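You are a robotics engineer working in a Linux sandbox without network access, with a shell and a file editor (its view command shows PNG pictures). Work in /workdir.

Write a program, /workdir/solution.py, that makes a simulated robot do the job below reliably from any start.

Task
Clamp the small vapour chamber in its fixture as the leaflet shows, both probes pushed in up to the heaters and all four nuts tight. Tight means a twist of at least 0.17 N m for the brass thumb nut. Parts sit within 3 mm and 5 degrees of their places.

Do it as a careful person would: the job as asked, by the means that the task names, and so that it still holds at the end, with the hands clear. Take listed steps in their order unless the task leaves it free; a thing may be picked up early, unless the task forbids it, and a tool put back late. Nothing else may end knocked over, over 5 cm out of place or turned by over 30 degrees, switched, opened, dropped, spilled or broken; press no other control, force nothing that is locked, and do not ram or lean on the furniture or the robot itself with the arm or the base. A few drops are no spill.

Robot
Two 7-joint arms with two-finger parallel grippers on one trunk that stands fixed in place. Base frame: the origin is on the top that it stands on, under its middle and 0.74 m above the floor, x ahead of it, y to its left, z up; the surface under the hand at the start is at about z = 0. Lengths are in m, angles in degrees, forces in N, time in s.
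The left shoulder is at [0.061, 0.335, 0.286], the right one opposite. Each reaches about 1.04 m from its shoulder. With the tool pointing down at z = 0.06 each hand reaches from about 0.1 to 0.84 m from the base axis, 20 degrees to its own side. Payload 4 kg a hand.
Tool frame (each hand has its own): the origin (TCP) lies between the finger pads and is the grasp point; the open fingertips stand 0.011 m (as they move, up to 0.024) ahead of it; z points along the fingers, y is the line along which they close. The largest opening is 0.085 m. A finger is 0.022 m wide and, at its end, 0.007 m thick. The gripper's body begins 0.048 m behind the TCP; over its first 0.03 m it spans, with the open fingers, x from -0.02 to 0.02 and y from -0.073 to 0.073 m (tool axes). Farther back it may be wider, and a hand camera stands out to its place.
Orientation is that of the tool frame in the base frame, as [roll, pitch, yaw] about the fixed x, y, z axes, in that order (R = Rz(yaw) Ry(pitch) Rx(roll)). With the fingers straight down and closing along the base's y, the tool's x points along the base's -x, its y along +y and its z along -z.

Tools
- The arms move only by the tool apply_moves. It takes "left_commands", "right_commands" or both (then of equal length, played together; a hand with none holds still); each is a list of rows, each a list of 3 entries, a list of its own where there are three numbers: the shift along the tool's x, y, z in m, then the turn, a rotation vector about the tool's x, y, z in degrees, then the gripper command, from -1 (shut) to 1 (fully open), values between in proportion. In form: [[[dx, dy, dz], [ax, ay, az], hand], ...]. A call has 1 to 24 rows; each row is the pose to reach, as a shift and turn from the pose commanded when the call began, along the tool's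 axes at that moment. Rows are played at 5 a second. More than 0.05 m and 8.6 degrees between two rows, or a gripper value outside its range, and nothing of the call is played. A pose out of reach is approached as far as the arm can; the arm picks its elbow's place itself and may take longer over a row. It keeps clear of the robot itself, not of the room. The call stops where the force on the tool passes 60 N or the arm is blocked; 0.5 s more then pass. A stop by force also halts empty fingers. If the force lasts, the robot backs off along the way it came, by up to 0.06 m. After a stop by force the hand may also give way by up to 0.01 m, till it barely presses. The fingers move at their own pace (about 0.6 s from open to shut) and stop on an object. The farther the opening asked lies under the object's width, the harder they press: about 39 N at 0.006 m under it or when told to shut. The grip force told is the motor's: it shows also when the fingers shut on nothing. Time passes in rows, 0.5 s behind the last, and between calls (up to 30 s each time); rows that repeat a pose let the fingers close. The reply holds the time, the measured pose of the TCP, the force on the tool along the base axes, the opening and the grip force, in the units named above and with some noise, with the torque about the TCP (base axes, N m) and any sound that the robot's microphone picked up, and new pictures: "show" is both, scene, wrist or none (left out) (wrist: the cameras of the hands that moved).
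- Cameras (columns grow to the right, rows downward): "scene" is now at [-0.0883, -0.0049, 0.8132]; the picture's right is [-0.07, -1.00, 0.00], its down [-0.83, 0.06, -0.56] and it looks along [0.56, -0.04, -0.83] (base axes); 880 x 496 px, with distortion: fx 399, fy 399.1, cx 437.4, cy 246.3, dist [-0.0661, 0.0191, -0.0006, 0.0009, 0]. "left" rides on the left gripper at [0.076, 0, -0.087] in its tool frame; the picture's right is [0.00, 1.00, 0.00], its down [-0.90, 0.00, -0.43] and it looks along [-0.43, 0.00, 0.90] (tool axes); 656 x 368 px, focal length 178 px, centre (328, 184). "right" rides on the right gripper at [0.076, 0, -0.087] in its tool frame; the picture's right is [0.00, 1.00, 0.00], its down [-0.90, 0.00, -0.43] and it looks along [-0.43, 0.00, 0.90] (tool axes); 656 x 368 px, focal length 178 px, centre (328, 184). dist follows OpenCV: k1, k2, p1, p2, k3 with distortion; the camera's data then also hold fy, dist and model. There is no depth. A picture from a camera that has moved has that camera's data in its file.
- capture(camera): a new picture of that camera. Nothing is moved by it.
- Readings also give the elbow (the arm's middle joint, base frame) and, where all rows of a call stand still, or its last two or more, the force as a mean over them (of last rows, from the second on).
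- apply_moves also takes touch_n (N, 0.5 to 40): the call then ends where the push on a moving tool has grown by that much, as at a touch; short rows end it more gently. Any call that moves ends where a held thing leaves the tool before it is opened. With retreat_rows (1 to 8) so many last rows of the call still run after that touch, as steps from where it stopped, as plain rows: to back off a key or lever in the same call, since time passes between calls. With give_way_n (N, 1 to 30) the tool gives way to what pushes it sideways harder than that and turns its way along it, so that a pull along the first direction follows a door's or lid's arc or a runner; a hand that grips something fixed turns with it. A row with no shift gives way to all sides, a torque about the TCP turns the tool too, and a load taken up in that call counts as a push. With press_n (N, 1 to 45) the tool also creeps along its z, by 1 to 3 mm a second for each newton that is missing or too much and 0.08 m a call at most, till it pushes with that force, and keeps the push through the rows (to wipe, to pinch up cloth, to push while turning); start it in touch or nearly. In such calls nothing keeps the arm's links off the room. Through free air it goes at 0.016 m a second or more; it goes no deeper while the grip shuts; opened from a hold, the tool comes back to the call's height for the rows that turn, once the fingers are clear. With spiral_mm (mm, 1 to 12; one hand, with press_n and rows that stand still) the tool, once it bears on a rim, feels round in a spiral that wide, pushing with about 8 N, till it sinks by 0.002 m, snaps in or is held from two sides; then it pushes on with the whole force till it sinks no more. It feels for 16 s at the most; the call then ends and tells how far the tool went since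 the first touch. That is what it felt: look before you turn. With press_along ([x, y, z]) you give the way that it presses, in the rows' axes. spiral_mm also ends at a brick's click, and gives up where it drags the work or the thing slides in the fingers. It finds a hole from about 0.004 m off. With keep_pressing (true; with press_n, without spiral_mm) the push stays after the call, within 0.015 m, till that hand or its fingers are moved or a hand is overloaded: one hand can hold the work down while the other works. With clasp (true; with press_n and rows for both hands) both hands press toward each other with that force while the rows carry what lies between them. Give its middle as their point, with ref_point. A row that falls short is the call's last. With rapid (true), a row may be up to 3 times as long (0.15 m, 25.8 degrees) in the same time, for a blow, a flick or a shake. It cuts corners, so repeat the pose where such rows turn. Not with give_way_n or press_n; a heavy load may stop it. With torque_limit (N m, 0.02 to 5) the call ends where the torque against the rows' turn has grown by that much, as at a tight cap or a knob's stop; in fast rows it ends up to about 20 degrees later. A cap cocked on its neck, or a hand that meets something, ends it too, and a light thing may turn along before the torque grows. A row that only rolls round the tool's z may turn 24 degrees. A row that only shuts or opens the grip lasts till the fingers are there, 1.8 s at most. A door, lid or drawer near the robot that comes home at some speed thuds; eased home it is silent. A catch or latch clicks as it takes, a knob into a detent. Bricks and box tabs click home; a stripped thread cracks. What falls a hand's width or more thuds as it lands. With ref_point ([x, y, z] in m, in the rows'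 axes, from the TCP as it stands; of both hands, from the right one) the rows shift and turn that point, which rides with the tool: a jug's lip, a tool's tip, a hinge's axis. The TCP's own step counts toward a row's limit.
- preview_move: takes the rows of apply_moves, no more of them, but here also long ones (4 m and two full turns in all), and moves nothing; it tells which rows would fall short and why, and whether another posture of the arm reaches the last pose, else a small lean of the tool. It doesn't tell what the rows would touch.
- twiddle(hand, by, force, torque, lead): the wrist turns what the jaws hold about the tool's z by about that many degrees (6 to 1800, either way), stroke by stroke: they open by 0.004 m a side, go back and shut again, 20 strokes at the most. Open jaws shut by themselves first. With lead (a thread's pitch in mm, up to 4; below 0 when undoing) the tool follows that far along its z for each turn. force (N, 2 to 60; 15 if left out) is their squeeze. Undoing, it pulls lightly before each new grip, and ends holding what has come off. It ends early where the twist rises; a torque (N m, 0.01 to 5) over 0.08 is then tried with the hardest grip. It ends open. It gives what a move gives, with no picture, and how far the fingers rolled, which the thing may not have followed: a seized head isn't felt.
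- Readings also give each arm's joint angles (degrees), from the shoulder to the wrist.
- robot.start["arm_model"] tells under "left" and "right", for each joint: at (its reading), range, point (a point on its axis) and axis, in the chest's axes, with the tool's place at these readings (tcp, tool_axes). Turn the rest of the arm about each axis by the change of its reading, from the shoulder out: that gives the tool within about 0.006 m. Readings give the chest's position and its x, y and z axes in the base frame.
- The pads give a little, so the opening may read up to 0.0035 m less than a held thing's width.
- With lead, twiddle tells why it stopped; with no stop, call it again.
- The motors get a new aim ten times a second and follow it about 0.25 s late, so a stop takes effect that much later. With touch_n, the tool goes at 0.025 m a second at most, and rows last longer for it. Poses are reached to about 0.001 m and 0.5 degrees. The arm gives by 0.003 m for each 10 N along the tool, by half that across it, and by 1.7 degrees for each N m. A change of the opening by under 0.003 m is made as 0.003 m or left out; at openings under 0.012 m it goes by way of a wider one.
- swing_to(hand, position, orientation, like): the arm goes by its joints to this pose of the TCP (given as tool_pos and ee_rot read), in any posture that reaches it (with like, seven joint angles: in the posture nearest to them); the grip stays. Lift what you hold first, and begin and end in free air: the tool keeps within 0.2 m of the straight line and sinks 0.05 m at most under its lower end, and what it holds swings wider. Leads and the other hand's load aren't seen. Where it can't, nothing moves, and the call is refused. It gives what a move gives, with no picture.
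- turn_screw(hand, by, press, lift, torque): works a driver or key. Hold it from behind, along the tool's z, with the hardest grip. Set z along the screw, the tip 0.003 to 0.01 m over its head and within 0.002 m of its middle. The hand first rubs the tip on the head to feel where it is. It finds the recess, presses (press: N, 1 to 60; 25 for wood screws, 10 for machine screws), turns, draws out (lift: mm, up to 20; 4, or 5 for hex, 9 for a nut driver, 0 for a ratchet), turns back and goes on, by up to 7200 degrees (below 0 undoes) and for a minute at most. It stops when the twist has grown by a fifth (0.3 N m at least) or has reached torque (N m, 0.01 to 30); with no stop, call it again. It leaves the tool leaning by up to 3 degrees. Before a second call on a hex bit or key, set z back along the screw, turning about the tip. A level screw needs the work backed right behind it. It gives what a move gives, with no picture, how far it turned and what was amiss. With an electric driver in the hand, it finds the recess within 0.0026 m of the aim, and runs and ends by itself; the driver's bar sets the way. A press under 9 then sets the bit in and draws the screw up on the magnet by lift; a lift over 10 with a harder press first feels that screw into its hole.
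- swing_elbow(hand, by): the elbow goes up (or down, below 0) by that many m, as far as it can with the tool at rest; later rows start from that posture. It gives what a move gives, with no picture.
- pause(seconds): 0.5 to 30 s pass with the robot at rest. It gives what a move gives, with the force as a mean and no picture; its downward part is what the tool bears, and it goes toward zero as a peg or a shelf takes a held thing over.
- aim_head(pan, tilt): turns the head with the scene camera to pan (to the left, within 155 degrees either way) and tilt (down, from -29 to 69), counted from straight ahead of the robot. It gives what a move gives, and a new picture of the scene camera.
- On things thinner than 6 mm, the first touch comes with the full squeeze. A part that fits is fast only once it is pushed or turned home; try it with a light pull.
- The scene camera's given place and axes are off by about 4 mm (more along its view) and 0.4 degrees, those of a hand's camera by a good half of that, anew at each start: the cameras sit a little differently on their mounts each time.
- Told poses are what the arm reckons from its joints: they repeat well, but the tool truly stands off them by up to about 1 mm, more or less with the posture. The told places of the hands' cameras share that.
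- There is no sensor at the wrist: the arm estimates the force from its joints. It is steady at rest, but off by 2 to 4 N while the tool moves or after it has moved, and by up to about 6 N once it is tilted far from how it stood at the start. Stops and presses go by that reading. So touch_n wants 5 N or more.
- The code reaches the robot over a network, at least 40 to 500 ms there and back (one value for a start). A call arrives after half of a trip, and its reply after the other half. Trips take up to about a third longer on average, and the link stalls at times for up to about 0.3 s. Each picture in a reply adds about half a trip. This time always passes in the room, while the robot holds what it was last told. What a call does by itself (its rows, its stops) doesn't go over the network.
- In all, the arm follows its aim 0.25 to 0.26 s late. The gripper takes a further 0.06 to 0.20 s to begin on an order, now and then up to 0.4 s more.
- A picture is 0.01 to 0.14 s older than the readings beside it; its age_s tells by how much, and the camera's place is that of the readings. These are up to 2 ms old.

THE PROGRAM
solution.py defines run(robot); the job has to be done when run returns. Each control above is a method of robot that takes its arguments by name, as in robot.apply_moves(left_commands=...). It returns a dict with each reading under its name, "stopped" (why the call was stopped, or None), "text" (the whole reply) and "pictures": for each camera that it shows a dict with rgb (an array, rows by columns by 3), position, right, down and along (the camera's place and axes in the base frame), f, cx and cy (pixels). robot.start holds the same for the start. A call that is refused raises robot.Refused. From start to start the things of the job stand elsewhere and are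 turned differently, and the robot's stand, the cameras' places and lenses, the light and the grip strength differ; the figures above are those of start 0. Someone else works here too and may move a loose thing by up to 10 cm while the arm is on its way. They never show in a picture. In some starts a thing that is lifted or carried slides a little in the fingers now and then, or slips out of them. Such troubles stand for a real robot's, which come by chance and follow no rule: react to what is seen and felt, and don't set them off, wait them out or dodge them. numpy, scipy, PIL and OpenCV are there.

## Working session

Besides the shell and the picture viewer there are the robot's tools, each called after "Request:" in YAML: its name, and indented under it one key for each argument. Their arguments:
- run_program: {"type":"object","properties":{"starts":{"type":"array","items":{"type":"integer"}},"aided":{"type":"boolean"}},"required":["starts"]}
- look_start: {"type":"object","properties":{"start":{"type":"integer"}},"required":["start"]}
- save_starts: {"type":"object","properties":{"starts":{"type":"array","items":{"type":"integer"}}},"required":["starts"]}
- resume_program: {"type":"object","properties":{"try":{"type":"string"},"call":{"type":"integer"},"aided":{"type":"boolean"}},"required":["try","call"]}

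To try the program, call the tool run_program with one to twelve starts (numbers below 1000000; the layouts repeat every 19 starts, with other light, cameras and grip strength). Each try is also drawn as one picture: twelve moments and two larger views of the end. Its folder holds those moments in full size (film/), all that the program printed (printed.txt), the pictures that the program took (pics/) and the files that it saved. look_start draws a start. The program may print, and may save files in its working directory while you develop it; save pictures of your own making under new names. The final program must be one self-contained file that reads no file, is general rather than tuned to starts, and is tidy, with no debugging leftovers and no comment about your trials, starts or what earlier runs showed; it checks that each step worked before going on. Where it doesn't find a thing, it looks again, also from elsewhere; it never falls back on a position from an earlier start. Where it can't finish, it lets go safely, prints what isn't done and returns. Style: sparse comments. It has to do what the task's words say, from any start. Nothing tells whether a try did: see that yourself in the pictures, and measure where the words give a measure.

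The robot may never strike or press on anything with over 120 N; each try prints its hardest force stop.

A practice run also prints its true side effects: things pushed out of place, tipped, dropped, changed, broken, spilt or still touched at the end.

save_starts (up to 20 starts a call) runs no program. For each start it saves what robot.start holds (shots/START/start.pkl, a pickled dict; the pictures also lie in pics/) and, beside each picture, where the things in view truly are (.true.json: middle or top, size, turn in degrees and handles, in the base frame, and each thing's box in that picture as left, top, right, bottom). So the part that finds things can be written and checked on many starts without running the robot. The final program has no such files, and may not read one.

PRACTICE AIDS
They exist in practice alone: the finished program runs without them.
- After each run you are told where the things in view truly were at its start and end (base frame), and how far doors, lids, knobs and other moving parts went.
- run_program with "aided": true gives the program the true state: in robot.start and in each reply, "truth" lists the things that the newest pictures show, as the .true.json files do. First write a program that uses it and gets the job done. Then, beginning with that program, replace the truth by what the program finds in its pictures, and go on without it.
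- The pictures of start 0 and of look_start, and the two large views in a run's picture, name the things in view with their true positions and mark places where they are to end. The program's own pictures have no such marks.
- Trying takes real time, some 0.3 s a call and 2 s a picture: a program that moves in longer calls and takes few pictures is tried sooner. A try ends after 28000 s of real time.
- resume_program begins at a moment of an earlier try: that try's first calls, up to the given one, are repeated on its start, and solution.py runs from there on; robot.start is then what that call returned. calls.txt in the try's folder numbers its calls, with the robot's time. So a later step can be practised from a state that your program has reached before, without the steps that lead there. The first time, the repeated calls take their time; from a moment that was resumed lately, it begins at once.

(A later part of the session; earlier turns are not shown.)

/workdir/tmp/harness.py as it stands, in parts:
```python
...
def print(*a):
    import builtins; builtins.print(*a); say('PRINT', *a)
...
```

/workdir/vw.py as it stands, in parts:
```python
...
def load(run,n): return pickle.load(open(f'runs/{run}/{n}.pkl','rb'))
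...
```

```bash
cd /workdir && cat src/e_bench.py; cat tr.sh; cat tmp/replan.py; grep -n "Trying\|Not fin" runs/031_start205/trace.txt | head -40; wc -l runs/031_start205/trace.txt
```

```text
# ---------------------------------------------------------------- the bench

class Step:
    """A part's seat in the fixture, how far it goes in from which side, and how much of that is thread."""

    def __init__(self, name, kind, seat, depth, way=Z, thread=0.0):
        self.name, self.kind, self.seat, self.depth, self.way, self.thread = name, kind, seat, depth, way, thread


STEPS = ([Step("cradle", "cradle", frame(0, 0, 21, 90), 35.5)]
         + [Step(f"heater {n}", "heater", frame(0, y, 29.5), 12) for n, y in enumerate(POCKETS, 1)]
         + [Step(f"probe {n}", "probe", frame(-74, y, 20.3), 16, -X) for n, y in enumerate(POCKETS, 1)]
         + [Step("chamber", "chamber", frame(0, 0, 43.25, -90), 6.5), Step("heat sink", "sink", frame(0, 0, 49, 90), 43)]
         + [Step(f"sleeve {n}", "sleeve", frame(x, y, 66), 35) for n, (x, y) in enumerate(STUDS, 1)]
         + [Step(f"nut {n}", "nut", frame(x, y, 87.5), 9, thread=6.5) for n, (x, y) in enumerate(STUDS, 1)])
RIDING = frame(z=2.7, pitch=-10)
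COVERS = {"heater": "chamber", "probe": None, "chamber": "sink", "sleeve": "nut"}


class Bench:
    """What is known of the bench: the fixture, the leaflet, the loose parts and the steps that are done."""

    def __init__(self, fixture, leaflet, columns):
        self.fixture, self.leaflet, self.columns = fixture, leaflet, columns
        self.loose, self.done, self.duds = [], [], []
        self.cells = apply(fixture, lattice(480, 10))
        self.bare = np.zeros(len(self.cells), bool)

    def open_steps(self, kind=None):
        return [step for step in STEPS if step not in self.done and kind in (None, step.kind)]

    def exposed(self):
        """The steps that a mishap could undo: their parts show, with nothing on top."""
        kinds = {step.kind for step in self.done}
        return [step for step in self.done[::-1] if step.kind in COVERS and COVERS[step.kind] not in kinds]

    def seat(self, step):
        return self.fixture @ step.seat

    def way(self, step):
        return self.fixture[:3, :3] @ step.way

    def fitted(self, steps):
        return np.concatenate([NO_BOXES] + [self.seat(step) @ SHAPES[step.kind].boxes for step in steps])

    def room(self, without=None):
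        parts = [p for kind in NEEDED for n, p in enumerate(self.candidates(kind))
                 if p is not without and (p.sure or p.score > 0.25 and n < len(self.open_steps(kind)))]
        return np.concatenate([self.fixture @ np.r_[PLATE.boxes, REST, BESIDE], self.fitted(self.done),
                               self.leaflet @ LEAFLET.boxes] + [p.boxes for p in parts])

    def on_fixture(self, spots, margin=0.0):
        x, y, _ = np.moveaxis(np.abs(apply(inv(self.fixture @ frame(-23)), spots)), -1, 0)
        return (x < 75 + margin) & (y < 90 + margin) | (x < 14) & (y < 116)

    def on_bench(self, spots):
        """Whether spots lie on the bench, before the leaflet and clear of the robot."""
        x, y, _ = np.moveaxis(apply(inv(self.leaflet), spots), -1, 0)
        behind = (x > 210) | (x > 20) & (abs(y) < 205)
        x, y, _ = np.moveaxis(apply(inv(self.fixture), spots), -1, 0)
        apart = norm(spots[..., None, :2] - self.columns, axis=-1).min(-1)
        return ~behind & (x > -440) & (abs(y) < BENCH_EDGE - 15) & (apart > 62)

    def open_mat(self, spot):
        return self.on_bench(spot) and not self.on_fixture(spot)

    def ground(self, spots):
        """How high the things reach that a part at these spots may lie on."""
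        return np.select([self.on_fixture(spots, 20), self.on_bench(spots)], [STUD_TOP, 20], -np.inf)

    def note(self, view):
        """Brings the list of loose parts up to date with a picture, and tells which of them it shows."""
        known = view.cover(np.r_[view.screens, self.fixture @ PLATE.boxes[:2], self.fixture @ REST[:1]]) > 0
        view = view.behind(self.fixture @ PLATE.boxes[:1], self.fitted(self.done), self.leaflet @ LEAFLET.boxes[:1])
        self.bare |= view.sees(self.cells) & view.has("mat", self.cells)
        found = [seen_again(p, view) for p in self.loose
                 if view.sees(p.spot[None])[0] and view.pixel(p.spot) < CLOSE and not self.on_fixture(p.spot, 15)]
        for kind in NEEDED:
            for spot, yaw in proposals(view, kind, known & (COLOUR[kind] in ("pale", "black"))) if self.open_steps(kind) else ():
                if self.open_mat(spot) and view.pixel(spot) < 3.5 and view.sees(spot[None] * (1, 1, 2))[0]:
                    found.append(recognise(kind, spot, yaw, view))
        found = sifted(p for p in found if p.studied or p.kind == "chamber" or gap(p.boxes[:1], self.fixture @ REST) > -1)
        self.loose = [old for old in self.loose if not old.gone(view)
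                      and not any(old.overlaps(new) and new.merit + 0.1 > old.merit for new in found)]
        self.loose += [new for new in found if not any(new.overlaps(old) for old in self.loose)]
        return found

    def add(self, part):
        self.forget(part)
        self.loose.append(part)

    def forget(self, part):
        self.loose = [p for p in self.loose if not p.overlaps(part) or p.kind != part.kind and p.sure]

    def trust(self, part):
        return part.merit - 0.3 * sum(kind == part.kind and norm(spot - part.spot) < 30 for kind, spot in self.duds)

    def candidates(self, kind):
        """The loose parts of a kind, the surest first."""
        return sorted((p for p in self.loose if p.kind == kind), key=lambda p: -self.trust(p))

    def strays(self):
        """The parts that lie astray on the fixture, the topmost first."""
        parts = [p for p in self.loose if p.studied and self.on_fixture(p.spot, 15) and self.trust(p) > 0]
        return sorted(parts, key=lambda p: -p.spot[2])

    def standing_out(self, part, step):
        """How far a part that has entered a seat still stands out of it; None if it has not entered.

        Deep in its seat a part cannot lie askew, so there more is put down to the pictures.
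        """
        seat, way = self.seat(step), self.way(step)
        offset = part.spot - seat[:3, 3]
        out = offset @ way
        turn = norm(turn_between(nearest_twin(part.kind, part.pose, seat), seat))
        askew = max(turn / (7 if SYMMETRY[part.kind] else 12), norm(offset - out * way) / 2.5, -out / 3)
        deep = out < step.depth - 20 or self.pins_cradle(part)
        return out if part.kind == step.kind and out < step.depth + 1 and askew < 1 + deep else None

    def pins_cradle(self, part):
        """Whether a part is a probe with its needle inside the cradle, which would come along if it were lifted."""
        x, y, z = apply(inv(self.fixture) @ part.pose, PROBE_TIP * X)
        return part.kind == "probe" and STEPS[0] in self.done and abs(x) < 21 and abs(y) < 30 and 13 < z < 27

    def study(self, kind, spot, views):
        """The part of this kind that the views show near a spot, apart from the things that are known."""
        parts = [p for other in NEEDED for p in self.candidates(other)[:len(self.open_steps(other)) - (other == kind)]
                 if p.sure and (other != kind or p.on_mat and norm(p.spot - spot) > 15)]
        things = [(p.boxes, p.kind) for p in parts] + [(self.fitted([step]), step.kind) for step in self.done]
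        things = [(boxes, "shiny" if other in (*SHINY, kind) else COLOUR[other]) for boxes, other in things]
        things += [(self.fixture @ PLATE.boxes[:2], "pale"), (self.fixture @ np.r_[PLATE.screens, REST], "shiny"),
                   (self.leaflet @ LEAFLET.boxes[:1], "shiny"), (TRUNK, "shiny")]
        boxes, looks = np.concatenate([boxes for boxes, _ in things]), [look for boxes, look in things for _ in boxes]
        blots = [blot(kind, view, boxes, looks) for view in views]
        screens = self.fitted(self.done), self.fixture @ np.r_[PLATE.boxes[:1], PLATE.screens], self.leaflet @ LEAFLET.boxes[:1]
        views = [view.behind(*screens) for view in views]
        seats = [moved(self.seat(step), out * self.way(step)) @ (RIDING if self.rides(step, views) else np.eye(4))
                 for step in self.open_steps(kind) for out in np.arange(0, step.depth, 2.5)]
        return study(kind, spot, views, blots, seats * int(self.on_fixture(spot, 60)),
                     np.r_[boxes, self.fixture[None] @ box((-900, 900), (-900, 900), (-50, 0))], self.ground)

    def rides(self, step, views):
        """Whether the needle of a probe shows on top of the cradle, where it should run inside."""
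        strip = apply(self.seat(step), lattice(1, 0.25, 3 * X, 2.5 * Y) + (53.5, 0, 10.5))
        bare = [(view.has("red", strip) | view.has("copper", strip)).mean() for view in views if view.sees(strip).all()]
        return step.kind == "probe" and max(bare, default=1) < 0.8

    def sits(self, step, views):
        """Whether pictures show the part in its seat; None if they cannot tell."""
        seat, shape = self.seat(step), SHAPES[step.kind]
        later = self.fitted(s for s in self.done if STEPS.index(s) > STEPS.index(step))
        views = [view.behind(later, *(part.boxes for part in self.strays())) for view in views]
        views = [view for view in views if view.sees(upper_face(step.kind, seat)).mean() > 0.6]
        if not views:
            return None
        poses = [fit(shape, moved(seat, out * self.way(step)), views, (1.5, 1.5, 1.5 * (len(views) > 1), 0, 0, 1.5), 2)
                 for out in ((0, 3, 6, 9) if step.kind == "probe" and len(views) > 1 else (0,))]
        pose = max(poses, key=lambda p: sum(support(shape, p, view) for view in views))
        out = (pose - seat)[:3, 3] @ self.way(step)
        edges = max(support(shape, pose, view) for view in views)
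        colour = np.mean([coloured(step.kind, pose, view) for view in views])
        cradle = np.mean([view.has("red", upper_face(step.kind, pose)).mean() for view in views]) > 0.7
        return bool(edges > (0.5 if step.kind == "sleeve" else 0.3) and colour > 0.55 and norm((pose - seat)[:3, 3]) < 3.8
                    and not (step.kind == "heater" and cradle or step.kind == "probe" and out > 2.6 or self.rides(step, views)))

    def free_spots(self, part):
        """Spots of mat where there may be room for a part, those on its way to the fixture first."""
        room, size = self.room(part), part.shape.half[:2].min() + 28
        spots = [apply(self.fixture, s) for s in lattice(360, 30) - 23 * X if -200 < s[0] < 100]
        for spot in sorted(spots, key=lambda s: norm(s - part.spot) + 1.3 * norm(s - self.fixture[:3, 3])):
            if self.open_mat(spot) and gap(frame(*spot)[None] @ box((-size, size), (-size, size), (0, 30)), room) > 5:
                yield spot

    def has_room(self, part, place):
        """Whether a part in that place would lie apart from other things, on what has been seen to be bare mat."""
        under = norm((self.cells - place[:3, 3])[:, :2], axis=1) < norm(part.shape.half[:2]) + 15
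        return self.bare[under].mean() > 0.9 and gap(place @ part.shape.boxes, self.room(part)) > 18
#!/bin/sh
# tr.sh RUN_startS [from to]
f=/workdir/runs/$1/trace.txt
grep -v "\. apply_moves None\|capture None\|as was asked" $f | awk -v a=${2:-0} -v b=${3:-99999} '$1>=a && $1<=b' | sed 's,{"[lr][a-z ]*joints[^]]*\]\},,; s,; the commanded pose is now the measured one,,' | cut -c1-${W:-190}
"""rebuild the job at a logged call: replan.job_at(RUN, n)"""
import sys; sys.path.insert(0,"/workdir"); sys.path.insert(0,"/workdir/tmp")
from dv import *
from st import bench_of
import time
class R:
    class Refused(Exception): pass
    def __init__(s): s.start=pickle.load(open('/workdir/shots/0/start.pkl','rb'))
    def preview_move(s,**k): return {}
def job_at(run,n):
    L=[e for e in logs(run) if e['n']<=n]; e=L[-1]; j=Job(R()); j.bench=bench_of(e)
    for a in j.arms: a.aim=a.pose=a.home
    j.active=j.arms[e['side']=='right']; j.active.aim=j.active.pose=e['tool']
    for v in [view(x) for x in L if x['file']][:40]: j.bench.bare|=v.sees(j.bench.cells)&v.has('mat',j.bench.cells)
    return j
if __name__=='__main__':
    j=job_at(sys.argv[1],int(sys.argv[2])); b=j.bench; kind=sys.argv[3]
    0 and print([(p.kind,p.spot.round().tolist(),round(p.score,2)) for p in b.loose if p.score>.25])
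    p=b.candidates(kind)[0]; print('free',[s.round().tolist() for s in b.free_spots(p)][:20])
    print('places',len(list(itertools.islice(j.places(p,np.eye(4)),16)))); t=time.time(); q=j.plan(p,b.open_steps(kind)[0]); print(q and (q.cost,q.place[:3,3]),time.time()-t)
56: 154  309.3 PRINT Trying otherwise: the right arm finds no way.
80: 202  413.1 PRINT Trying again: no cradle can be taken.
135: 294  634.3 PRINT Trying otherwise: the right arm finds no way.
140: 297  641.2 PRINT Trying otherwise: the right arm finds no way.
144: 309  663.4 PRINT Trying again: no cradle can be taken.
200: 404  884.5 PRINT Trying otherwise: the right arm finds no way.
205: 407  891.5 PRINT Trying otherwise: the right arm finds no way.
209: 419  915.5 PRINT Trying again: no cradle can be taken.
250: 483 1065.7 PRINT Trying otherwise: the left arm was stopped on its way.
265: 507 1113.6 PRINT Trying otherwise: the right arm finds no way.
270: 510 1119.9 PRINT Trying otherwise: the right arm finds no way.
274: 521 1141.2 PRINT Trying again: no cradle can be taken.
275: 521 1141.2 PRINT Not finished, since the cradle does not get into its seat. Not done: cradle, heater 1, heater 2, probe 1, probe 2, chamber, heat sink, sleeve 1, sleeve 2, sleeve 3, sleeve 4, nut 1, nut 2, nut 3, nut 4.
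276 runs/031_start205/trace.txt
```

```bash
cd /workdir && W=170 ./tr.sh 031_start205 0 205 | head -90; ls runs/031_start205 runs/031_start205/film
```

```text
  22   34.6 gauge L [369.5  10.1  -0.2]y-0t0 leaflet [467.8  18.8   0. ]y0t0 mount [-0.2 -0.8 -0.4] cradle: heater:0.9 probe:0.9,0.9 chamber: sink:0.7 sleeve:0.9,0.8,0.9,
  34   60.0 gauge R [370.2  10.4   0.5]y0t0 leaflet [469.   18.3   0. ]y0t0 mount [ 0.9 -1.2  0.1] cradle:0.9 heater:0.8,0.9 probe:0.9,0.9,0.3 chamber:0.6 sink:0.7 sleeve
  34   60.0 plan <R c11.0 cradle[ 56.5 179.9   9. ] y7 t0 s0.89 p1.2 w50 t15,15 via[197.2 -19.6   9.5]y0t0> 
  40   72.3 glance [ 56.5 179.9   9. ] 280 -> None 
  44   84.2   . aim_head {'pan': 0, 'tilt': 60}
  45   87.0   . aim_head {'pan': -35, 'tilt': 62}
  46   89.9   . aim_head {'pan': 35, 'tilt': 62}
  47   92.4   . aim_head {'pan': 0, 'tilt': 45}
  51  101.5 glance [170.2 340.4   0.5] -> None 
  57  112.8 glance [470.2 340.5   0.5] -> None 
  60  118.0 glance [ 170.3 -319.6    0.5] -> None 
  66  128.9 glance [ 470.3 -319.5    0.5] -> None 
  69  133.3 glance [170.2  10.4   0.5] -> None 
  72  137.9 glance [470.2  10.5   0.5] -> None 
  81  145.9 study cradle [347.2  10.4   0.5] NONE TRUTH  
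  81  145.9 plan <L c21.0 cradle[  9.9 238.1   9. ] y5 t0 s0.94 p2.0 w50 t45,45 via[197.2 -19.6   9.5]y90t0> 
  87  165.7 agrees False cradle[  7.6 241.9   8.8] y5 t0 s0.61 p1.0 
  87  165.7 plan <L c22.7 cradle[  7.6 241.9   8.8] y5 t0 s0.61 p1.0 w50 t45,45 via[256.6 250.1   8.8]y-90t0> 
  88  165.7 PREVIEW left hand would fall short: row 12, 13, 14 (row 12: joint 1 at its end (1 is at the shoulder); short by 0.009 m and 0.0 degrees; another posture of th
  89  165.7 PREVIEW left hand would fall short: row 12, 13, 14 (row 12: joint 1 at its end (1 is at the shoulder); short by 0.009 m and 0.0 degrees; another posture of th
  90  165.7 PREVIEW left hand would fall short: row 12, 13, 14 (row 12: joint 1 at its end (1 is at the shoulder); short by 0.009 m and 0.0 degrees; another posture of th
  91  165.7 PREVIEW left hand would fall short: row 13, 14, 15 (row 13: joint 1 at its end (1 is at the shoulder); short by 0.015 m and 0.0 degrees; another posture of th
  92  165.7 PREVIEW left hand would fall short: row 13, 14, 15 (row 13: joint 1 at its end (1 is at the shoulder); short by 0.009 m and 0.0 degrees; another posture of th
  95  180.2   . swing_to {'hand': 'left', 'position': [0.43, 0.56, 0.37], 'orientation': [180.0, 0.0, 30.000000000000018], 'like': [np.float64(-31.175511613950018), 20, 0
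  95  180.2 straighten L -> True 
 102  198.1 agrees False cradle[  7.5 241.9   8.8] y5 t0 s0.60 p1.0 
 102  198.1 plan <L c29.9 cradle[  7.5 241.9   8.8] y5 t0 s0.60 p1.0 w50 t45,45 via[226.6 310.1   8.8]y-180t0> 
 103  198.1 PREVIEW left hand would fall short: row 13, 14 (row 13: joint 1 at its end (1 is at the shoulder); short by 0.027 m and 1.0 degrees; another posture of the ar
 104  198.1 PREVIEW left hand would fall short: row 13, 14 (row 13: joint 1 at its end (1 is at the shoulder); short by 0.028 m and 0.0 degrees; another posture of the ar
 105  198.1 PREVIEW left hand would fall short: row 13, 14 (row 13: joint 1 at its end (1 is at the shoulder); short by 0.028 m and 0.0 degrees; another posture of the ar
 106  198.1 PREVIEW left hand would fall short: row 13, 14, 15 (row 13: joint 1 at its end (1 is at the shoulder); short by 0.011 m and 0.0 degrees; another posture of th
 107  198.1 PREVIEW left hand would fall short: row 14, 15 (row 14: joint 1 at its end (1 is at the shoulder); short by 0.026 m and 1.0 degrees; another posture of the ar
 110  215.1   . swing_to {'hand': 'left', 'position': [0.43, 0.56, 0.37], 'orientation': [180.0, 0.0, 30.000000000000018], 'like': [np.float64(-31.175511613950018), 20, 0
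 110  215.1 straighten L -> True 
 115  224.3 agrees False cradle[  7.2 241.9   8.8] y5 t0 s0.61 p1.0 
 115  224.3 plan <L c36.1 cradle[  7.2 241.9   8.8] y5 t0 s0.61 p1.0 w50 t45,45 via[196.5 -19.9   8.8]y45t0> 
 116  224.3 PREVIEW left hand would fall short: row 13, 14 (row 13: joint 1 at its end (1 is at the shoulder); short by 0.025 m and 0.0 degrees; another posture of the ar
 117  224.3 PREVIEW left hand would fall short: row 13, 14 (row 13: joint 1 at its end (1 is at the shoulder); short by 0.024 m and 0.0 degrees; another posture of the ar
 118  224.3 PREVIEW left hand would fall short: row 13, 14 (row 13: joint 1 at its end (1 is at the shoulder); short by 0.025 m and 0.0 degrees; another posture of the ar
 119  224.3 PREVIEW left hand would fall short: row 13, 14, 15 (row 13: joint 1 at its end (1 is at the shoulder); short by 0.007 m and 0.0 degrees; another posture of th
 120  224.3 PREVIEW left hand would fall short: row 14, 15 (row 14: joint 1 at its end (1 is at the shoulder); short by 0.024 m and 0.0 degrees; another posture of the ar
 123  239.6   . swing_to {'hand': 'left', 'position': [0.43, 0.56, 0.37], 'orientation': [180.0, 0.0, 30.000000000000018], 'like': [np.float64(-31.175511613950018), 20, 0
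 123  239.6 straighten L -> True 
 131  257.5 PREVIEW left hand would fall short: row 13, 14 (row 13: joint 1 at its end (1 is at the shoulder); short by 0.027 m and 1.0 degrees; another posture of the ar
 132  257.5 PREVIEW left hand would fall short: row 13, 14 (row 13: joint 1 at its end (1 is at the shoulder); short by 0.027 m and 0.0 degrees; another posture of the ar
 133  257.5 PREVIEW left hand would fall short: row 13, 14 (row 13: joint 1 at its end (1 is at the shoulder); short by 0.027 m and 1.0 degrees; another posture of the ar
 134  257.5 PREVIEW left hand would fall short: row 13, 14, 15 (row 13: joint 1 at its end (1 is at the shoulder); short by 0.009 m and 1.0 degrees; another posture of th
 135  257.5 PREVIEW left hand would fall short: row 14, 15 (row 14: joint 1 at its end (1 is at the shoulder); short by 0.027 m and 0.0 degrees; another posture of the ar
 138  273.9   . swing_to {'hand': 'left', 'position': [0.43, 0.56, 0.37], 'orientation': [180.0, 0.0, 30.000000000000018], 'like': [np.float64(-31.175511613950018), 20, 0
 138  273.9 straighten L -> True 
 150  292.3 study cradle [  7.2 241.9   8.8] F[-363.  231.    9.]t0 s0.71 TRUTH [-363.  231.    9.]t0 cpu4
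 150  292.3 plan <R c35.6 cradle[  6.9 241.5   9.5] y5 t0 s0.91 p1.0S w50 t60,60 via[197.3 -79.6   9.5]y-45t0> 
 154  309.3   . swing_to {'hand': 'right', 'position': [0.43, -0.56, 0.37], 'orientation': [180.0, 0.0, -30.000000000000018], 'like': [np.float64(-31.30703150679384), 20,
 154  309.3 straighten R -> True 
 154  309.3 TROUBLE in go the right arm finds no way
 154  309.3 PRINT Trying otherwise: the right arm finds no way.
 154  309.3 plan <L c37.1 cradle[  6.9 241.5   9.5] y5 t0 s0.91 p1.0S w50 t45,45 via[197.2 -19.6   9.5]y45t0> 
 162  330.9 agrees False cradle[  7.5 241.8   8.8] y5 t0 s0.59 p1.0S 
 162  330.9 plan <L c42.0 cradle[  7.5 241.8   8.8] y5 t0 s0.59 p1.0S w50 t45,45 via[226.6 310.1   8.8]y-225t0> 
 163  330.9 PREVIEW left hand would fall short: row 13, 14 (row 13: joint 1 at its end (1 is at the shoulder); short by 0.028 m and 0.0 degrees; another posture of the ar
 164  330.9 PREVIEW left hand would fall short: row 13, 14 (row 13: joint 1 at its end (1 is at the shoulder); short by 0.027 m and 1.0 degrees; another posture of the ar
 165  330.9 PREVIEW left hand would fall short: row 13, 14 (row 13: joint 1 at its end (1 is at the shoulder); short by 0.028 m and 0.0 degrees; another posture of the ar
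 166  330.9 PREVIEW left hand would fall short: row 13, 14, 15 (row 13: joint 1 at its end (1 is at the shoulder); short by 0.014 m and 0.0 degrees; another posture of th
 167  330.9 PREVIEW left hand would fall short: row 14, 15 (row 14: joint 1 at its end (1 is at the shoulder); short by 0.027 m and 1.0 degrees; another posture of the ar
 170  349.2   . swing_to {'hand': 'left', 'position': [0.43, 0.56, 0.37], 'orientation': [180.0, 0.0, 30.000000000000018], 'like': [np.float64(-31.175511613950018), 20, 0
 170  349.2 straighten L -> True 
 175  358.5 agrees False cradle[  8.  241.8   8.8] y5 t0 s0.57 p1.0S 
 175  358.5 plan <L c46.4 cradle[  8.  241.8   8.8] y5 t0 s0.57 p1.0S w50 t45,45 via[256.6 250.1   8.8]y-45t0> 
 179  372.8 agrees False cradle[  7.4 242.    8.8] y5 t0 s0.62 p1.0S 
 179  372.8 plan NONE cradle[  7.4 242.    8.8] y5 t0 s0.62 p1.0S 
 179  372.8 nudge cradle[  7.4 242.    8.8] y5 t0 s0.62 p1.0S -> None 
 180  372.8 PREVIEW left hand would fall short: row 13, 14 (row 13: joint 1 at its end (1 is at the shoulder); short by 0.014 m and 0.0 degrees; another posture of the ar
 181  372.8 PREVIEW left hand would fall short: row 13, 14 (row 13: joint 1 at its end (1 is at the shoulder); short by 0.014 m and 0.0 degrees; another posture of the ar
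 182  372.8 PREVIEW left hand would fall short: row 13, 14 (row 13: joint 1 at its end (1 is at the shoulder); short by 0.014 m and 0.0 degrees; another posture of the ar
 183  372.8 PREVIEW left hand would fall short: row 14, 15 (row 14: joint 1 at its end (1 is at the shoulder); short by 0.019 m and 1.0 degrees; another posture of the ar
 184  372.8 PREVIEW left hand would fall short: row 14, 15 (row 14: joint 1 at its end (1 is at the shoulder); short by 0.011 m and 0.0 degrees; another posture of the ar
 187  391.0   . swing_to {'hand': 'left', 'position': [0.43, 0.56, 0.37], 'orientation': [180.0, 0.0, 30.000000000000018], 'like': [np.float64(-31.175511613950018), 20, 0
 187  391.0 straighten L -> True 
 202  413.1 study cradle [  7.4 242.    8.8] F[-363.  231.    9.]t0 s0.71 TRUTH [-363.  231.    9.]t0 cpu5
 202  413.1 PRINT Trying again: no cradle can be taken.
 202  413.1 plan <L c20.7 cradle[  6.8 241.4   9.5] y-175 t0 s0.92 p1.0S w50 t45,45 via[197.2 -19.6   9.5]y90t0> 
runs/031_start205:
calls.txt
film
film.png
log.pkl
pics
printed.txt
solution.py
trace.txt

runs/031_start205/film:
00_0s.png
01_40s.png
02_79s.png
03_124s.png
04_180s.png
05_261s.png
06_368s.png
07_515s.png
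08_686s.png
09_852s.png
10_999s.png
11_1153s.png
```

```bash
cd /workdir && cat dv.py; cat tmp/harness.py; cat tmp/st.py | head -40
```

```text
import sys; sys.path.insert(0,'/workdir')
from core import *
import pickle,json,glob,os
np.set_printoptions(precision=2,suppress=True,linewidth=200)
def rel(a, b):
    d = inv(a) @ b
    return np.r_[d[:3, 3], turn_between(np.eye(4), d)]
def picture(f):
    p=json.load(open(f[:-4]+'.json')); p['rgb']=cv2.imread(f)[...,::-1].copy(); return p
def logs(run):
    run=glob.glob(f'/workdir/runs/{run}*')[0]
    L=pickle.load(open(run+'/log.pkl','rb'))
    fs=sorted(f for f in glob.glob(run+'/pics/*.png') if not os.path.basename(f).startswith('000_') and 'scene' not in f)
    fs.sort(key=lambda f:int(os.path.basename(f).split('_')[0]))
    pos=np.array([json.load(open(f[:-4]+'.json'))['position'] for f in fs])*1e3; k=0
    for e in L:
        while norm(pos[k]-e['told'][:3,3])>3: k+=1
        e['file']=fs[k]; k+=1
    return L
def view(e):
    p=picture(e['file']); v=View(p,e['tool']@hand(e['width'])[:7]); v.told,v.pose,v.tool,v.rgb=e['told'],e['pose'],e['tool'],p['rgb']; return v
def show(v,centre,r=60,s=5,marks=(),gamma=1.,flip=True,ry=None):
    ry=ry or r
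    u0,v0=np.round(v.project(np.array([centre],float))[0]).astype(int)-(r,ry)
    im=cv2.warpAffine(np.ascontiguousarray(v.rgb[...,::-1]),np.array([[s,0,-u0*s],[0,s,-v0*s]],float),(2*r*s,2*ry*s),flags=cv2.INTER_CUBIC)
    im=(255*(im/255.)**gamma).astype(np.uint8)
    for k,pts in enumerate(marks):
        for p in (v.project(np.array(pts,float))-(u0,v0))*s: cv2.circle(im,tuple(np.round(p).astype(int)),1,[(255,255,0),(0,0,255),(255,0,255),(0,255,255)][k%4],-1)
    return np.ascontiguousarray(im[::-1,::-1]) if flip else im
def grid(ims,n):
    h=max(i.shape[0] for i in ims); w=max(i.shape[1] for i in ims)
    ims=[np.pad(i,((0,h-i.shape[0]),(0,w-i.shape[1]),(0,0))) for i in ims]
    while len(ims)%n: ims.append(ims[0]*0)
    return np.vstack([np.hstack(ims[k:k+n]) for k in range(0,len(ims),n)])
def save(ims,n=2,name='a'): cv2.imwrite(f'/workdir/tmp/{name}.png',grid(ims,n))
def wire(boxes,n=14):
    C=corners(boxes); out=[]
    for c in C:
        for i in range(8):
            for b in (1,2,4):
                if not i&b: out+=list(np.linspace(c[i],c[i|b],n))
    return np.array(out)
def logs(run):
    run='/workdir/runs/'+run
    L=pickle.load(open(run+'/log.pkl','rb'))
    fs=[f for f in glob.glob(run+'/pics/*.png') if not os.path.basename(f).startswith('000_') and 'scene' not in f]
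    fs.sort(key=lambda f:int(os.path.basename(f).split('_')[0]))
    pos=np.array([json.load(open(f[:-4]+'.json'))['position'] for f in fs])*1e3; k=0
    for e in L:
        while k<len(fs) and norm(pos[k]-e['told'][:3,3])>3: k+=1
        e['file']=fs[k] if k<len(fs) else None; k+=1
    return L
def at(L,n): return min(L,key=lambda e:abs(e.get('n',0)-n))
def truths(e):
    out=[]
    for t in e['truth'] or []:
        n=t['name'].split()[-1]; P=frame(*np.array(t['centre'])*1e3,t['yaw'])
        if n=='probe': P=P@frame(yaw=90,y=-25)
        if n=='chamber': P=P@frame(-7)
        if n=='sink': P=P@frame(z=-12)
        if n!='leaflet': out.append((n,P,t))
    return out
def full(v,s=1): return cv2.resize(np.ascontiguousarray(v.rgb[::-1,::-1,::-1]),None,fx=s,fy=s,interpolation=cv2.INTER_CUBIC)


import pickle, time, sys, traceback
np.set_printoptions(precision=1, suppress=True, linewidth=200)
LOG, STATE = [], {'t': 0.0, 'n': 0}
def print(*a):
    import builtins; builtins.print(*a); say('PRINT', *a)
def say(*a):
    import builtins
    with open('trace.txt', 'a') as f: builtins.print(f"{STATE['n']:4d} {STATE['t']:6.1f}", *a, file=f)
def rel(a, b):
    d = inv(a) @ b
    return np.r_[d[:3, 3], turn_between(np.eye(4), d)]
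def brief(x):
    if isinstance(x, Arm): return x.side[0].upper()
    if isinstance(x, Step): return x.name
    if isinstance(x, Part): return f'{x.kind}{x.spot} y{yaw_of(x.pose):.0f} t{tilt_of(x.pose):.0f} s{x.score:.2f} p{x.pixel:.1f}' + 'S' * bool(x.studied)
    if isinstance(x, Plan): return f'<{brief(x.arm)} c{x.cost:.1f} {brief(x.part)} w{x.grasp.width} t{slant(x.pick@x.grasp.offset):.0f},{slant(x.place@x.grasp.offset):.0f} {x.step.name if x.step else "via"+brief(x.place)}{" ENTERED"*x.entered}>'
    if isinstance(x, np.ndarray) and x.shape == (4, 4): return f'{x[:3, 3]}y{yaw_of(x):.0f}t{tilt_of(x):.0f}'
    if isinstance(x, np.ndarray) and x.size < 8: return str(x)
    if isinstance(x, (str, int, float, bool, np.bool_, type(None))): return str(x)[:12]
    return ''
class Spy:
    def __init__(self, robot): self.r = robot; self.start = robot.start; self.Refused = robot.Refused
    def __getattr__(self, name):
        def call(**k):
            STATE['n'] += 1
            try: r = STATE.get('inject', lambda r, name, k: None)(self.r, name, k) or getattr(self.r, name)(**k)
            except self.r.Refused as e:
                say('REFUSED', name, str(e)[:200]); raise
            STATE['t'] = r.get('time', STATE['t']); STATE['reply'] = r
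            odd = {a: b for a, b in r.items() if not a.startswith(('left', 'right', 'chest', 'head', 'time', 'text', 'pictures', 'truth', 'stopped', 'taken'))}
            if name == 'preview_move':
                if 'every row' not in r['text']: say('PREVIEW', r['text'][:220].replace('\n', ' '))
            elif r.get('stopped') or odd:
                s = 'left' if 'left_commands' in k or k.get('hand') == 'left' else 'right'
                if not ('touch_n' in k and 'as was asked' in str(r['stopped']) and not odd):
                    say('  .', name, str(r.get('stopped'))[:160], str(odd)[:300], r.get(s + '_tool_pos'), r.get(s + '_force'), r.get(s + '_moment'), r.get(s + '_gripper_width'))
            if name in ('swing_to', 'aim_head'): say('  .', name, k)
            return r
        return call
def traced(cls, name, after=None):
    f = getattr(cls, name)
    def g(self, *a, **k):
        t0 = time.process_time()
        try: r = f(self, *a, **k)
        except Trouble as e:
            say('TROUBLE in', name, e); raise
        text = after(self, r, *a) if after else ' '.join(map(brief, a)) + ' -> ' + brief(r)
        if text: say(name, text, f'cpu{time.process_time() - t0:.0f}' * (time.process_time() - t0 > 3))
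        return r
    setattr(cls, name, g)
def logged(self, view):
    job = STATE['job']; fr = sys._getframe(2); names = []
    plan = None
    while fr:
        if fr.f_code.co_name not in ('g', 'look', 'call'): names.append(fr.f_code.co_name)
        plan = plan or fr.f_locals.get('plan')
        fr = fr.f_back
    LOG.append(dict(tag='/'.join(names[:4]), n=STATE['n'], side=self.side, told=view.tool @ CAMERA, pose=view.pose, tool=view.tool, width=self.width,
                    truth=STATE['reply'].get('truth'), fixture=job.bench.fixture, leaflet=job.bench.leaflet, done=[s.name for s in job.bench.done],
                    loose=[(p.kind, p.pose, p.score, p.pixel, p.studied) for p in job.bench.loose],
                    plan=plan and dict(kind=plan.part.kind, pick=plan.pick, place=plan.place, held=plan.held.copy(), step=plan.step and plan.step.name)))
    pickle.dump(LOG, open('log.pkl', 'wb'))
def census(job):
    return ' '.join(f'{k}:' + ','.join(f'{p.score:.1f}' for p in job.bench.candidates(k) if p.score > 0.25) for k in NEEDED)
def instrument():
    traced(Arm, 'look', logged)
    traced(Arm, 'feel', lambda s, r, goal, *a: norm(rel(goal, s.pose)[:3]) > 4.2 and f'{rel(goal, s.pose)} F{s.reply[s.side + "_force"]}')
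    traced(Job, 'gauge', lambda s, r, arm: f'{brief(arm)} {brief(s.bench.fixture)} leaflet {brief(s.bench.leaflet)} mount {np.median(arm.mounts, 0)} {census(s)}')
    traced(Job, 'plan', lambda s, r, part, *a: brief(r) if r else 'NONE ' + brief(part))
    traced(Job, 'agrees', lambda s, r, plan, part, v: (not r or part.score < 0.6) and f'{r} {brief(part)}')
    traced(Job, 'take', lambda s, r, plan: f'w{plan.arm.width:.1f} held {rel(inv(plan.grasp.offset), plan.held)} j{plan.arm.joints.round()}')
    traced(Job, 'check_hold', lambda s, r, plan: norm(rel(inv(plan.grasp.offset), plan.held)) > 1.2 and f'w{plan.arm.width:.1f} {rel(inv(plan.grasp.offset), plan.held)}')
    traced(Job, 'insert', lambda s, r, plan: f'{plan.step.name} {rel(plan.place, plan.arm.pose @ plan.held)}')
    for n in ('glance', 'follow', 'straighten', 'audit', 'nudge'): traced(Job, n)
    for n in ('set_down', 'put_aside', 'screw'): traced(Job, n, lambda *a: '.')
    traced(Job, 'go', lambda *a: None)
    feel = Arm.feel
    def felt(self, goal, *a):
        feel(self, goal, *a); STATE['felt'] = (self.side[0], round((self.pose - goal)[2, 3] - 5, 1), self.reply[self.side + '_force'])
    Arm.feel = felt
    press = Job.press
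    def pressed(self, step):
        STATE['felt'] = None; r = press(self, step); say('press', step.name, r, STATE['felt'], sys._getframe(1).f_code.co_name); return r
    Job.press = pressed
    traced(Bench, 'sits', lambda s, r, step, v: None if r or r is None else f'{step.name} False')
    def studied(s, part, kind, spot, views):
        F = lambda c: apply(inv(s.fixture), c).round()
        near = [f"{F(np.multiply(t['centre'], 1000))}t{t['tilt']}" for t in STATE['reply'].get('truth') or [] if t['name'].endswith(kind) and norm(np.multiply(t['centre'], 1000)[:2] - spot[:2]) < 200]
        mid = part and apply(part.pose, dict(probe=(25, 0, 0), chamber=(7, 0, 0), sink=(0, 0, 12)).get(kind, (0, 0, 0)))
        return f'{kind} {spot} ' + (f'F{F(mid)}t{np.degrees(np.arccos(np.clip(part.pose[2, 2], -1, 1))):.0f} s{part.score:.2f}' if part else 'NONE') + ' TRUTH ' + ' '.join(near)
    traced(Bench, 'study', studied)
    init = Job.__init__
    def keep(self, robot): init(self, robot); STATE['job'] = self
    Job.__init__ = keep
plain_run = run
def run(robot):
    instrument()
    try: plain_run(Spy(robot))
    except Exception: say(traceback.format_exc()); print(traceback.format_exc()[-600:])
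    say('END cpu', round(time.process_time()))
"""re-run study on logged locate views: st.py RUN[:n,n] ..."""
import sys; sys.path.insert(0,"/workdir")
from dv import *
import time
def bench_of(e):
    b=Bench(e['fixture'],e['leaflet'],[(0,0),(61,335),(61,-335)]); b.done=[s for s in STEPS if s.name in e['done']]; b.loose=[Part(*x) for x in e['loose']]; return b
def cases(run):
    L=logs(run); out=[]
    for line in open(f'/workdir/runs/{run}/trace.txt'):
        w=line.split()
        if len(w)>3 and w[2]=='study':
            import re
            n=int(w[0]); es=[e for e in L if (out[-1][0] if out else 0)<e['n']<=n][-3:]; es=[e for e in es if 'locate' in e['tag']]
            out.append([n,es,w[3].split('[')[0],np.array(re.findall(r'-?[\d.]+',line.split('[')[1].split(']')[0]),float)])
    return [c for c in out if c[2] in NEEDED and c[1] and all(e['file'] for e in c[1])]
def truth_of(es,kind,b):
    T={}
    for e in es:
        for n,P,t in truths(e):
            if n==kind: T[tuple(P[:3,3].round(-1))]=(P,t)
    return [(P,t) for P,t in T.values() if not any(s.kind==kind and norm(b.seat(s)[:3,3]-P[:3,3])<4 for s in b.done) and not any(p.kind==kind and p.score>.55 and p.on_mat and distance(p.pose,P)<6 for p in b.loose)]
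def true_tilt(P): return np.degrees(np.arccos(np.clip(P[2,2],-1,1)))
def centre(part):
    return apply(part.pose,dict(probe=(25,0,0),chamber=(7,0,0),sink=(0,0,12)).get(part.kind,(0,0,0)))
if __name__=='__main__':
  ims=[]
  for a in sys.argv[1:]:
    run,_,ns=a.partition(':')
    for n,es,kind,spot in cases(run):
        if ns and str(n) not in ns.split(','): continue
        b=bench_of(es[-1]); vs=[view(e) for e in es]; t0=time.time(); p=b.study(kind,spot,vs)
        T=truth_of(es,kind,b); T.sort(key=lambda x:norm(np.array(x[1]['centre'])*1e3-(p.spot if p else spot)))
        msg=f'{run} {n} {kind} '+(f's{p.score:.2f} F{apply(inv(b.fixture),p.spot).round()} tilt{true_tilt(p.pose):.0f}' if p else 'NONE')
        bad=True
        if T:
            t=T[0][1]; c=np.array(t['centre'])*1e3; msg+=f" | true F{apply(inv(b.fixture),c).round()} tilt{t['tilt']}"
            if p:
                dt=abs(true_tilt(p.pose)-t['tilt']); dt=min(dt,abs(180-true_tilt(p.pose)-t['tilt'])) if kind=='sleeve' else dt*(kind!='probe')
                msg+=f' err{norm(centre(p)-c):.1f}'; bad=norm(centre(p)-c)>3 or dt>8 or p.score<.3
        print(msg,f'{time.time()-t0:.0f}s','BAD'*bool(bad),flush=True)
```

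```bash
cd /workdir && python -c "
import pickle
s=pickle.load(open('shots/0/start.pkl','rb'))
for k,v in s['arm_model']['left'].items(): print(k,v)
print(s['arm_model']['right']['range'])
"; sed -n 1,400p runs/031_start205/trace.txt | grep -n PREVIEW | head -3 | cut -c1-400; W=200 ./tr.sh 031_start205 200 530 | grep -v PREVIEW | grep -v "swing_to\|straighten" | head -90
```

```text
at [7.16, 22.65, -32.86, 84.06, 12.28, 76.93, 139.26]
range [[-175.0, 175.0], [-126.0, 126.0], [-175.0, 175.0], [2.0, 145.0], [-175.0, 175.0], [-117.0, 117.0], [-175.0, 175.0]]
point [[0.06, 0.33, -0.1283], [0.0607, 0.3353, 0.0], [0.1418, 0.3316, 0.1942], [0.2184, 0.3165, 0.3897], [0.3682, 0.1789, 0.3439], [0.4462, 0.1114, 0.3199], [0.4459, 0.111, 0.1525]]
axis [[0.0, 0.0, -1.0], [0.1247, 0.9922, 0.0], [0.382, -0.048, 0.9229], [0.6016, 0.771, -0.2089], [0.7373, -0.6365, -0.2262], [0.6532, 0.7572, -0.0018], [-0.0012, -0.0013, -1.0]]
slides [False, False, False, False, False, False, False]
tcp [0.4457, 0.1108, 0.0104]
tool_axes [[-1.0, 0.0007, 0.0012], [0.0007, 1.0, -0.0013], [-0.0012, -0.0013, -1.0]]
[[-175.0, 175.0], [-126.0, 126.0], [-175.0, 175.0], [2.0, 145.0], [-175.0, 175.0], [-117.0, 117.0], [-175.0, 175.0]]
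19:  88  165.7 PREVIEW left hand would fall short: row 12, 13, 14 (row 12: joint 1 at its end (1 is at the shoulder); short by 0.009 m and 0.0 degrees; another posture of the arm reaches the last pose)
20:  89  165.7 PREVIEW left hand would fall short: row 12, 13, 14 (row 12: joint 1 at its end (1 is at the shoulder); short by 0.009 m and 0.0 degrees; another posture of the arm reaches the last pose)
21:  90  165.7 PREVIEW left hand would fall short: row 12, 13, 14 (row 12: joint 1 at its end (1 is at the shoulder); short by 0.009 m and 0.0 degrees; another posture of the arm reaches the last pose)
 202  413.1 study cradle [  7.4 242.    8.8] F[-363.  231.    9.]t0 s0.71 TRUTH [-363.  231.    9.]t0 cpu5
 202  413.1 PRINT Trying again: no cradle can be taken.
 202  413.1 plan <L c20.7 cradle[  6.8 241.4   9.5] y-175 t0 s0.92 p1.0S w50 t45,45 via[197.2 -19.6   9.5]y90t0> 
 211  439.1 agrees False cradle[  7.8 241.7   8.8] y-175 t0 s0.53 p1.0S 
 211  439.1 plan <L c22.8 cradle[  7.8 241.7   8.8] y-175 t0 s0.53 p1.0S w50 t45,45 via[256.6 250.1   8.8]y-90t0> 
 224  470.1 agrees False cradle[  7.6 241.9   8.8] y-175 t0 s0.58 p1.0S 
 224  470.1 plan <L c29.9 cradle[  7.6 241.9   8.8] y-175 t0 s0.58 p1.0S w50 t45,45 via[226.6 310.1   8.8]y-180t0> 
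 236  496.4 agrees False cradle[  7.8 241.9   8.8] y-175 t0 s0.62 p1.0S 
 236  496.4 plan <L c36.2 cradle[  7.8 241.9   8.8] y-175 t0 s0.62 p1.0S w50 t45,45 via[196.5 -19.9   8.8]y45t0> 
 250  529.4 agrees False cradle[  7.5 242.    8.8] y-175 t0 s0.54 p1.0S 
 250  529.4 plan <L c42.1 cradle[  7.5 242.    8.8] y-175 t0 s0.54 p1.0S w50 t45,45 via[226.6 310.1   8.8]y-225t0> 
 263  557.2 agrees False cradle[  7.7 241.7   8.8] y-175 t0 s0.62 p1.0S 
 263  557.2 plan <L c46.3 cradle[  7.7 241.7   8.8] y-175 t0 s0.62 p1.0S w50 t45,45 via[256.6 250.1   8.8]y-45t0> 
 267  572.5 agrees False cradle[  7.3 242.    8.8] y-175 t0 s0.61 p1.0S 
 267  572.5 plan NONE cradle[  7.3 242.    8.8] y-175 t0 s0.61 p1.0S 
 267  572.5 nudge cradle[  7.3 242.    8.8] y-175 t0 s0.61 p1.0S -> None 
 290  612.9 study cradle [  7.3 242.    8.8] F[-363.  231.    9.]t0 s0.70 TRUTH [-363.  231.    9.]t0 cpu4
 290  612.9 plan <R c35.7 cradle[  6.9 241.3   9.5] y-175 t0 s0.87 p1.0S w50 t60,60 via[197.3 -79.6   9.5]y-45t0> 
 294  634.3 TROUBLE in go the right arm finds no way
 294  634.3 PRINT Trying otherwise: the right arm finds no way.
 294  634.3 plan <R c43.7 cradle[  6.9 241.3   9.5] y-175 t0 s0.87 p1.0S w50 t60,60 via[197.3 -79.6   9.5]y-45t0> 
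 297  641.2 TROUBLE in go the right arm finds no way
 297  641.2 PRINT Trying otherwise: the right arm finds no way.
 297  641.2 plan NONE cradle[  6.9 241.3   9.5] y-175 t0 s0.87 p1.0S 
 297  641.2 nudge cradle[  6.9 241.3   9.5] y-175 t0 s0.87 p1.0S -> None 
 309  663.4 study cradle [  6.9 241.3   9.5] F[-363.  231.    9.]t0 s0.71 TRUTH [-363.  231.    9.]t0 cpu4
 309  663.4 PRINT Trying again: no cradle can be taken.
 309  663.4 plan <L c20.6 cradle[  6.7 241.5   9.5] y-175 t0 s0.92 p1.0S w50 t45,45 via[197.2 -19.6   9.5]y90t0> 
 319  690.9 agrees False cradle[  7.5 242.    8.8] y-175 t0 s0.58 p1.0S 
 319  690.9 plan <L c22.7 cradle[  7.5 242.    8.8] y-175 t0 s0.58 p1.0S w50 t45,45 via[256.6 250.1   8.8]y-90t0> 
 332  721.6 agrees False cradle[  7.6 241.9   8.8] y-175 t0 s0.56 p1.0S 
 332  721.6 plan <L c29.9 cradle[  7.6 241.9   8.8] y-175 t0 s0.56 p1.0S w50 t45,45 via[226.6 310.1   8.8]y-180t0> 
 345  750.1 agrees False cradle[  7.4 242.    8.8] y-175 t0 s0.67 p1.0S 
 345  750.1 plan <L c36.2 cradle[  7.4 242.    8.8] y-175 t0 s0.67 p1.0S w50 t45,45 via[196.5 -19.9   8.8]y45t0> 
 359  782.5 agrees False cradle[  7.5 242.2   8.8] y-175 t0 s0.55 p1.0S 
 359  782.5 plan <L c42.1 cradle[  7.5 242.2   8.8] y-175 t0 s0.55 p1.0S w50 t45,45 via[226.6 310.1   8.8]y-225t0> 
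 372  810.4 agrees False cradle[  7.5 242.2   8.8] y-175 t0 s0.57 p1.0S 
 372  810.4 plan <L c46.3 cradle[  7.5 242.2   8.8] y-175 t0 s0.57 p1.0S w50 t45,45 via[256.6 250.1   8.8]y-45t0> 
 378  825.9 agrees False cradle[  7.4 241.9   8.8] y-175 t0 s0.62 p1.0S 
 378  825.9 plan NONE cradle[  7.4 241.9   8.8] y-175 t0 s0.62 p1.0S 
 378  825.9 nudge cradle[  7.4 241.9   8.8] y-175 t0 s0.62 p1.0S -> None 
 400  864.9 study cradle [  7.4 241.9   8.8] F[-363.  231.    9.]t0 s0.71 TRUTH [-363.  231.    9.]t0 cpu4
 400  864.9 plan <R c35.6 cradle[  6.7 241.6   9.5] y5 t0 s0.92 p1.0S w50 t60,60 via[197.3 -79.6   9.5]y-45t0> 
 404  884.5 TROUBLE in go the right arm finds no way
 404  884.5 PRINT Trying otherwise: the right arm finds no way.
 404  884.5 plan <R c43.6 cradle[  6.7 241.6   9.5] y5 t0 s0.92 p1.0S w50 t60,60 via[197.3 -79.6   9.5]y-45t0> 
 407  891.5 TROUBLE in go the right arm finds no way
 407  891.5 PRINT Trying otherwise: the right arm finds no way.
 407  891.5 plan NONE cradle[  6.7 241.6   9.5] y5 t0 s0.92 p1.0S 
 407  891.5 nudge cradle[  6.7 241.6   9.5] y5 t0 s0.92 p1.0S -> None 
 419  915.5 study cradle [  6.7 241.6   9.5] F[-363.  231.    9.]t0 s0.72 TRUTH [-363.  231.    9.]t0 cpu5
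 419  915.5 PRINT Trying again: no cradle can be taken.
 419  915.5 plan <L c20.6 cradle[  6.8 241.2   9.5] y-175 t0 s0.96 p1.0S w50 t45,45 via[197.2 -19.6   9.5]y90t0> 
 427  941.5 agrees False cradle[  7.3 241.8   8.8] y-175 t0 s0.47 p1.0S 
 427  941.5 plan <L c22.7 cradle[  7.3 241.8   8.8] y-175 t0 s0.47 p1.0S w50 t45,45 via[256.6 250.1   8.8]y-90t0> 
 440  973.2 agrees False cradle[  7.5 241.8   8.8] y-175 t0 s0.55 p1.0S 
 440  973.2 plan <L c29.8 cradle[  7.5 241.8   8.8] y-175 t0 s0.55 p1.0S w50 t45,45 via[226.6 310.1   8.8]y-180t0> 
 454  999.9 agrees False cradle[  7.8 241.7   8.8] y-175 t0 s0.62 p1.0S 
 454  999.9 plan <L c36.2 cradle[  7.8 241.7   8.8] y-175 t0 s0.62 p1.0S w50 t45,45 via[196.5 -19.9   8.8]y45t0> 
 468 1032.7 agrees False cradle[  7.6 241.7   8.8] y-175 t0 s0.49 p1.0S 
 468 1032.7 plan <L c42.1 cradle[  7.6 241.7   8.8] y-175 t0 s0.49 p1.0S w50 t45,45 via[226.6 310.1   8.8]y-225t0> 
 481 1058.7 agrees False cradle[  7.4 241.7   8.8] y-175 t0 s0.62 p1.0S 
 481 1058.7 plan <L c46.3 cradle[  7.4 241.7   8.8] y-175 t0 s0.62 p1.0S w50 t45,45 via[256.6 250.1   8.8]y-45t0> 
 483 1065.7 TROUBLE in go the left arm was stopped on its way
 483 1065.7 PRINT Trying otherwise: the left arm was stopped on its way.
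 483 1065.7 plan NONE cradle[  7.4 241.7   8.8] y-175 t0 s0.62 p1.0S 
 483 1065.7 nudge cradle[  7.4 241.7   8.8] y-175 t0 s0.62 p1.0S -> None 
 503 1097.1 study cradle [  7.4 241.7   8.8] F[-363.  231.    9.]t0 s0.71 TRUTH [-363.  231.    9.]t0 
 503 1097.1 plan <R c35.7 cradle[  6.7 241.4   9.5] y5 t0 s0.91 p1.0S w50 t60,60 via[197.3 -79.6   9.5]y-45t0> 
 507 1113.6 TROUBLE in go the right arm finds no way
 507 1113.6 PRINT Trying otherwise: the right arm finds no way.
 507 1113.6 plan <R c43.7 cradle[  6.7 241.4   9.5] y5 t0 s0.91 p1.0S w50 t60,60 via[197.3 -79.6   9.5]y-45t0> 
 510 1119.9 TROUBLE in go the right arm finds no way
 510 1119.9 PRINT Trying otherwise: the right arm finds no way.
 510 1119.9 plan NONE cradle[  6.7 241.4   9.5] y5 t0 s0.91 p1.0S 
 510 1119.9 nudge cradle[  6.7 241.4   9.5] y5 t0 s0.91 p1.0S -> None 
 521 1141.2 study cradle [  6.7 241.4   9.5] F[-364.  231.    9.]t0 s0.70 TRUTH [-363.  231.    9.]t0 cpu3
 521 1141.2 PRINT Trying again: no cradle can be taken.
 521 1141.2 PRINT Not finished, since the cradle does not get into its seat. Not done: cradle, heater 1, heater 2, probe 1, probe 2, chamber, heat sink, sleeve 1, sleeve 2, sleeve 3, sleeve 4, nut 1, 
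 524 1153.2 END cpu 317
```

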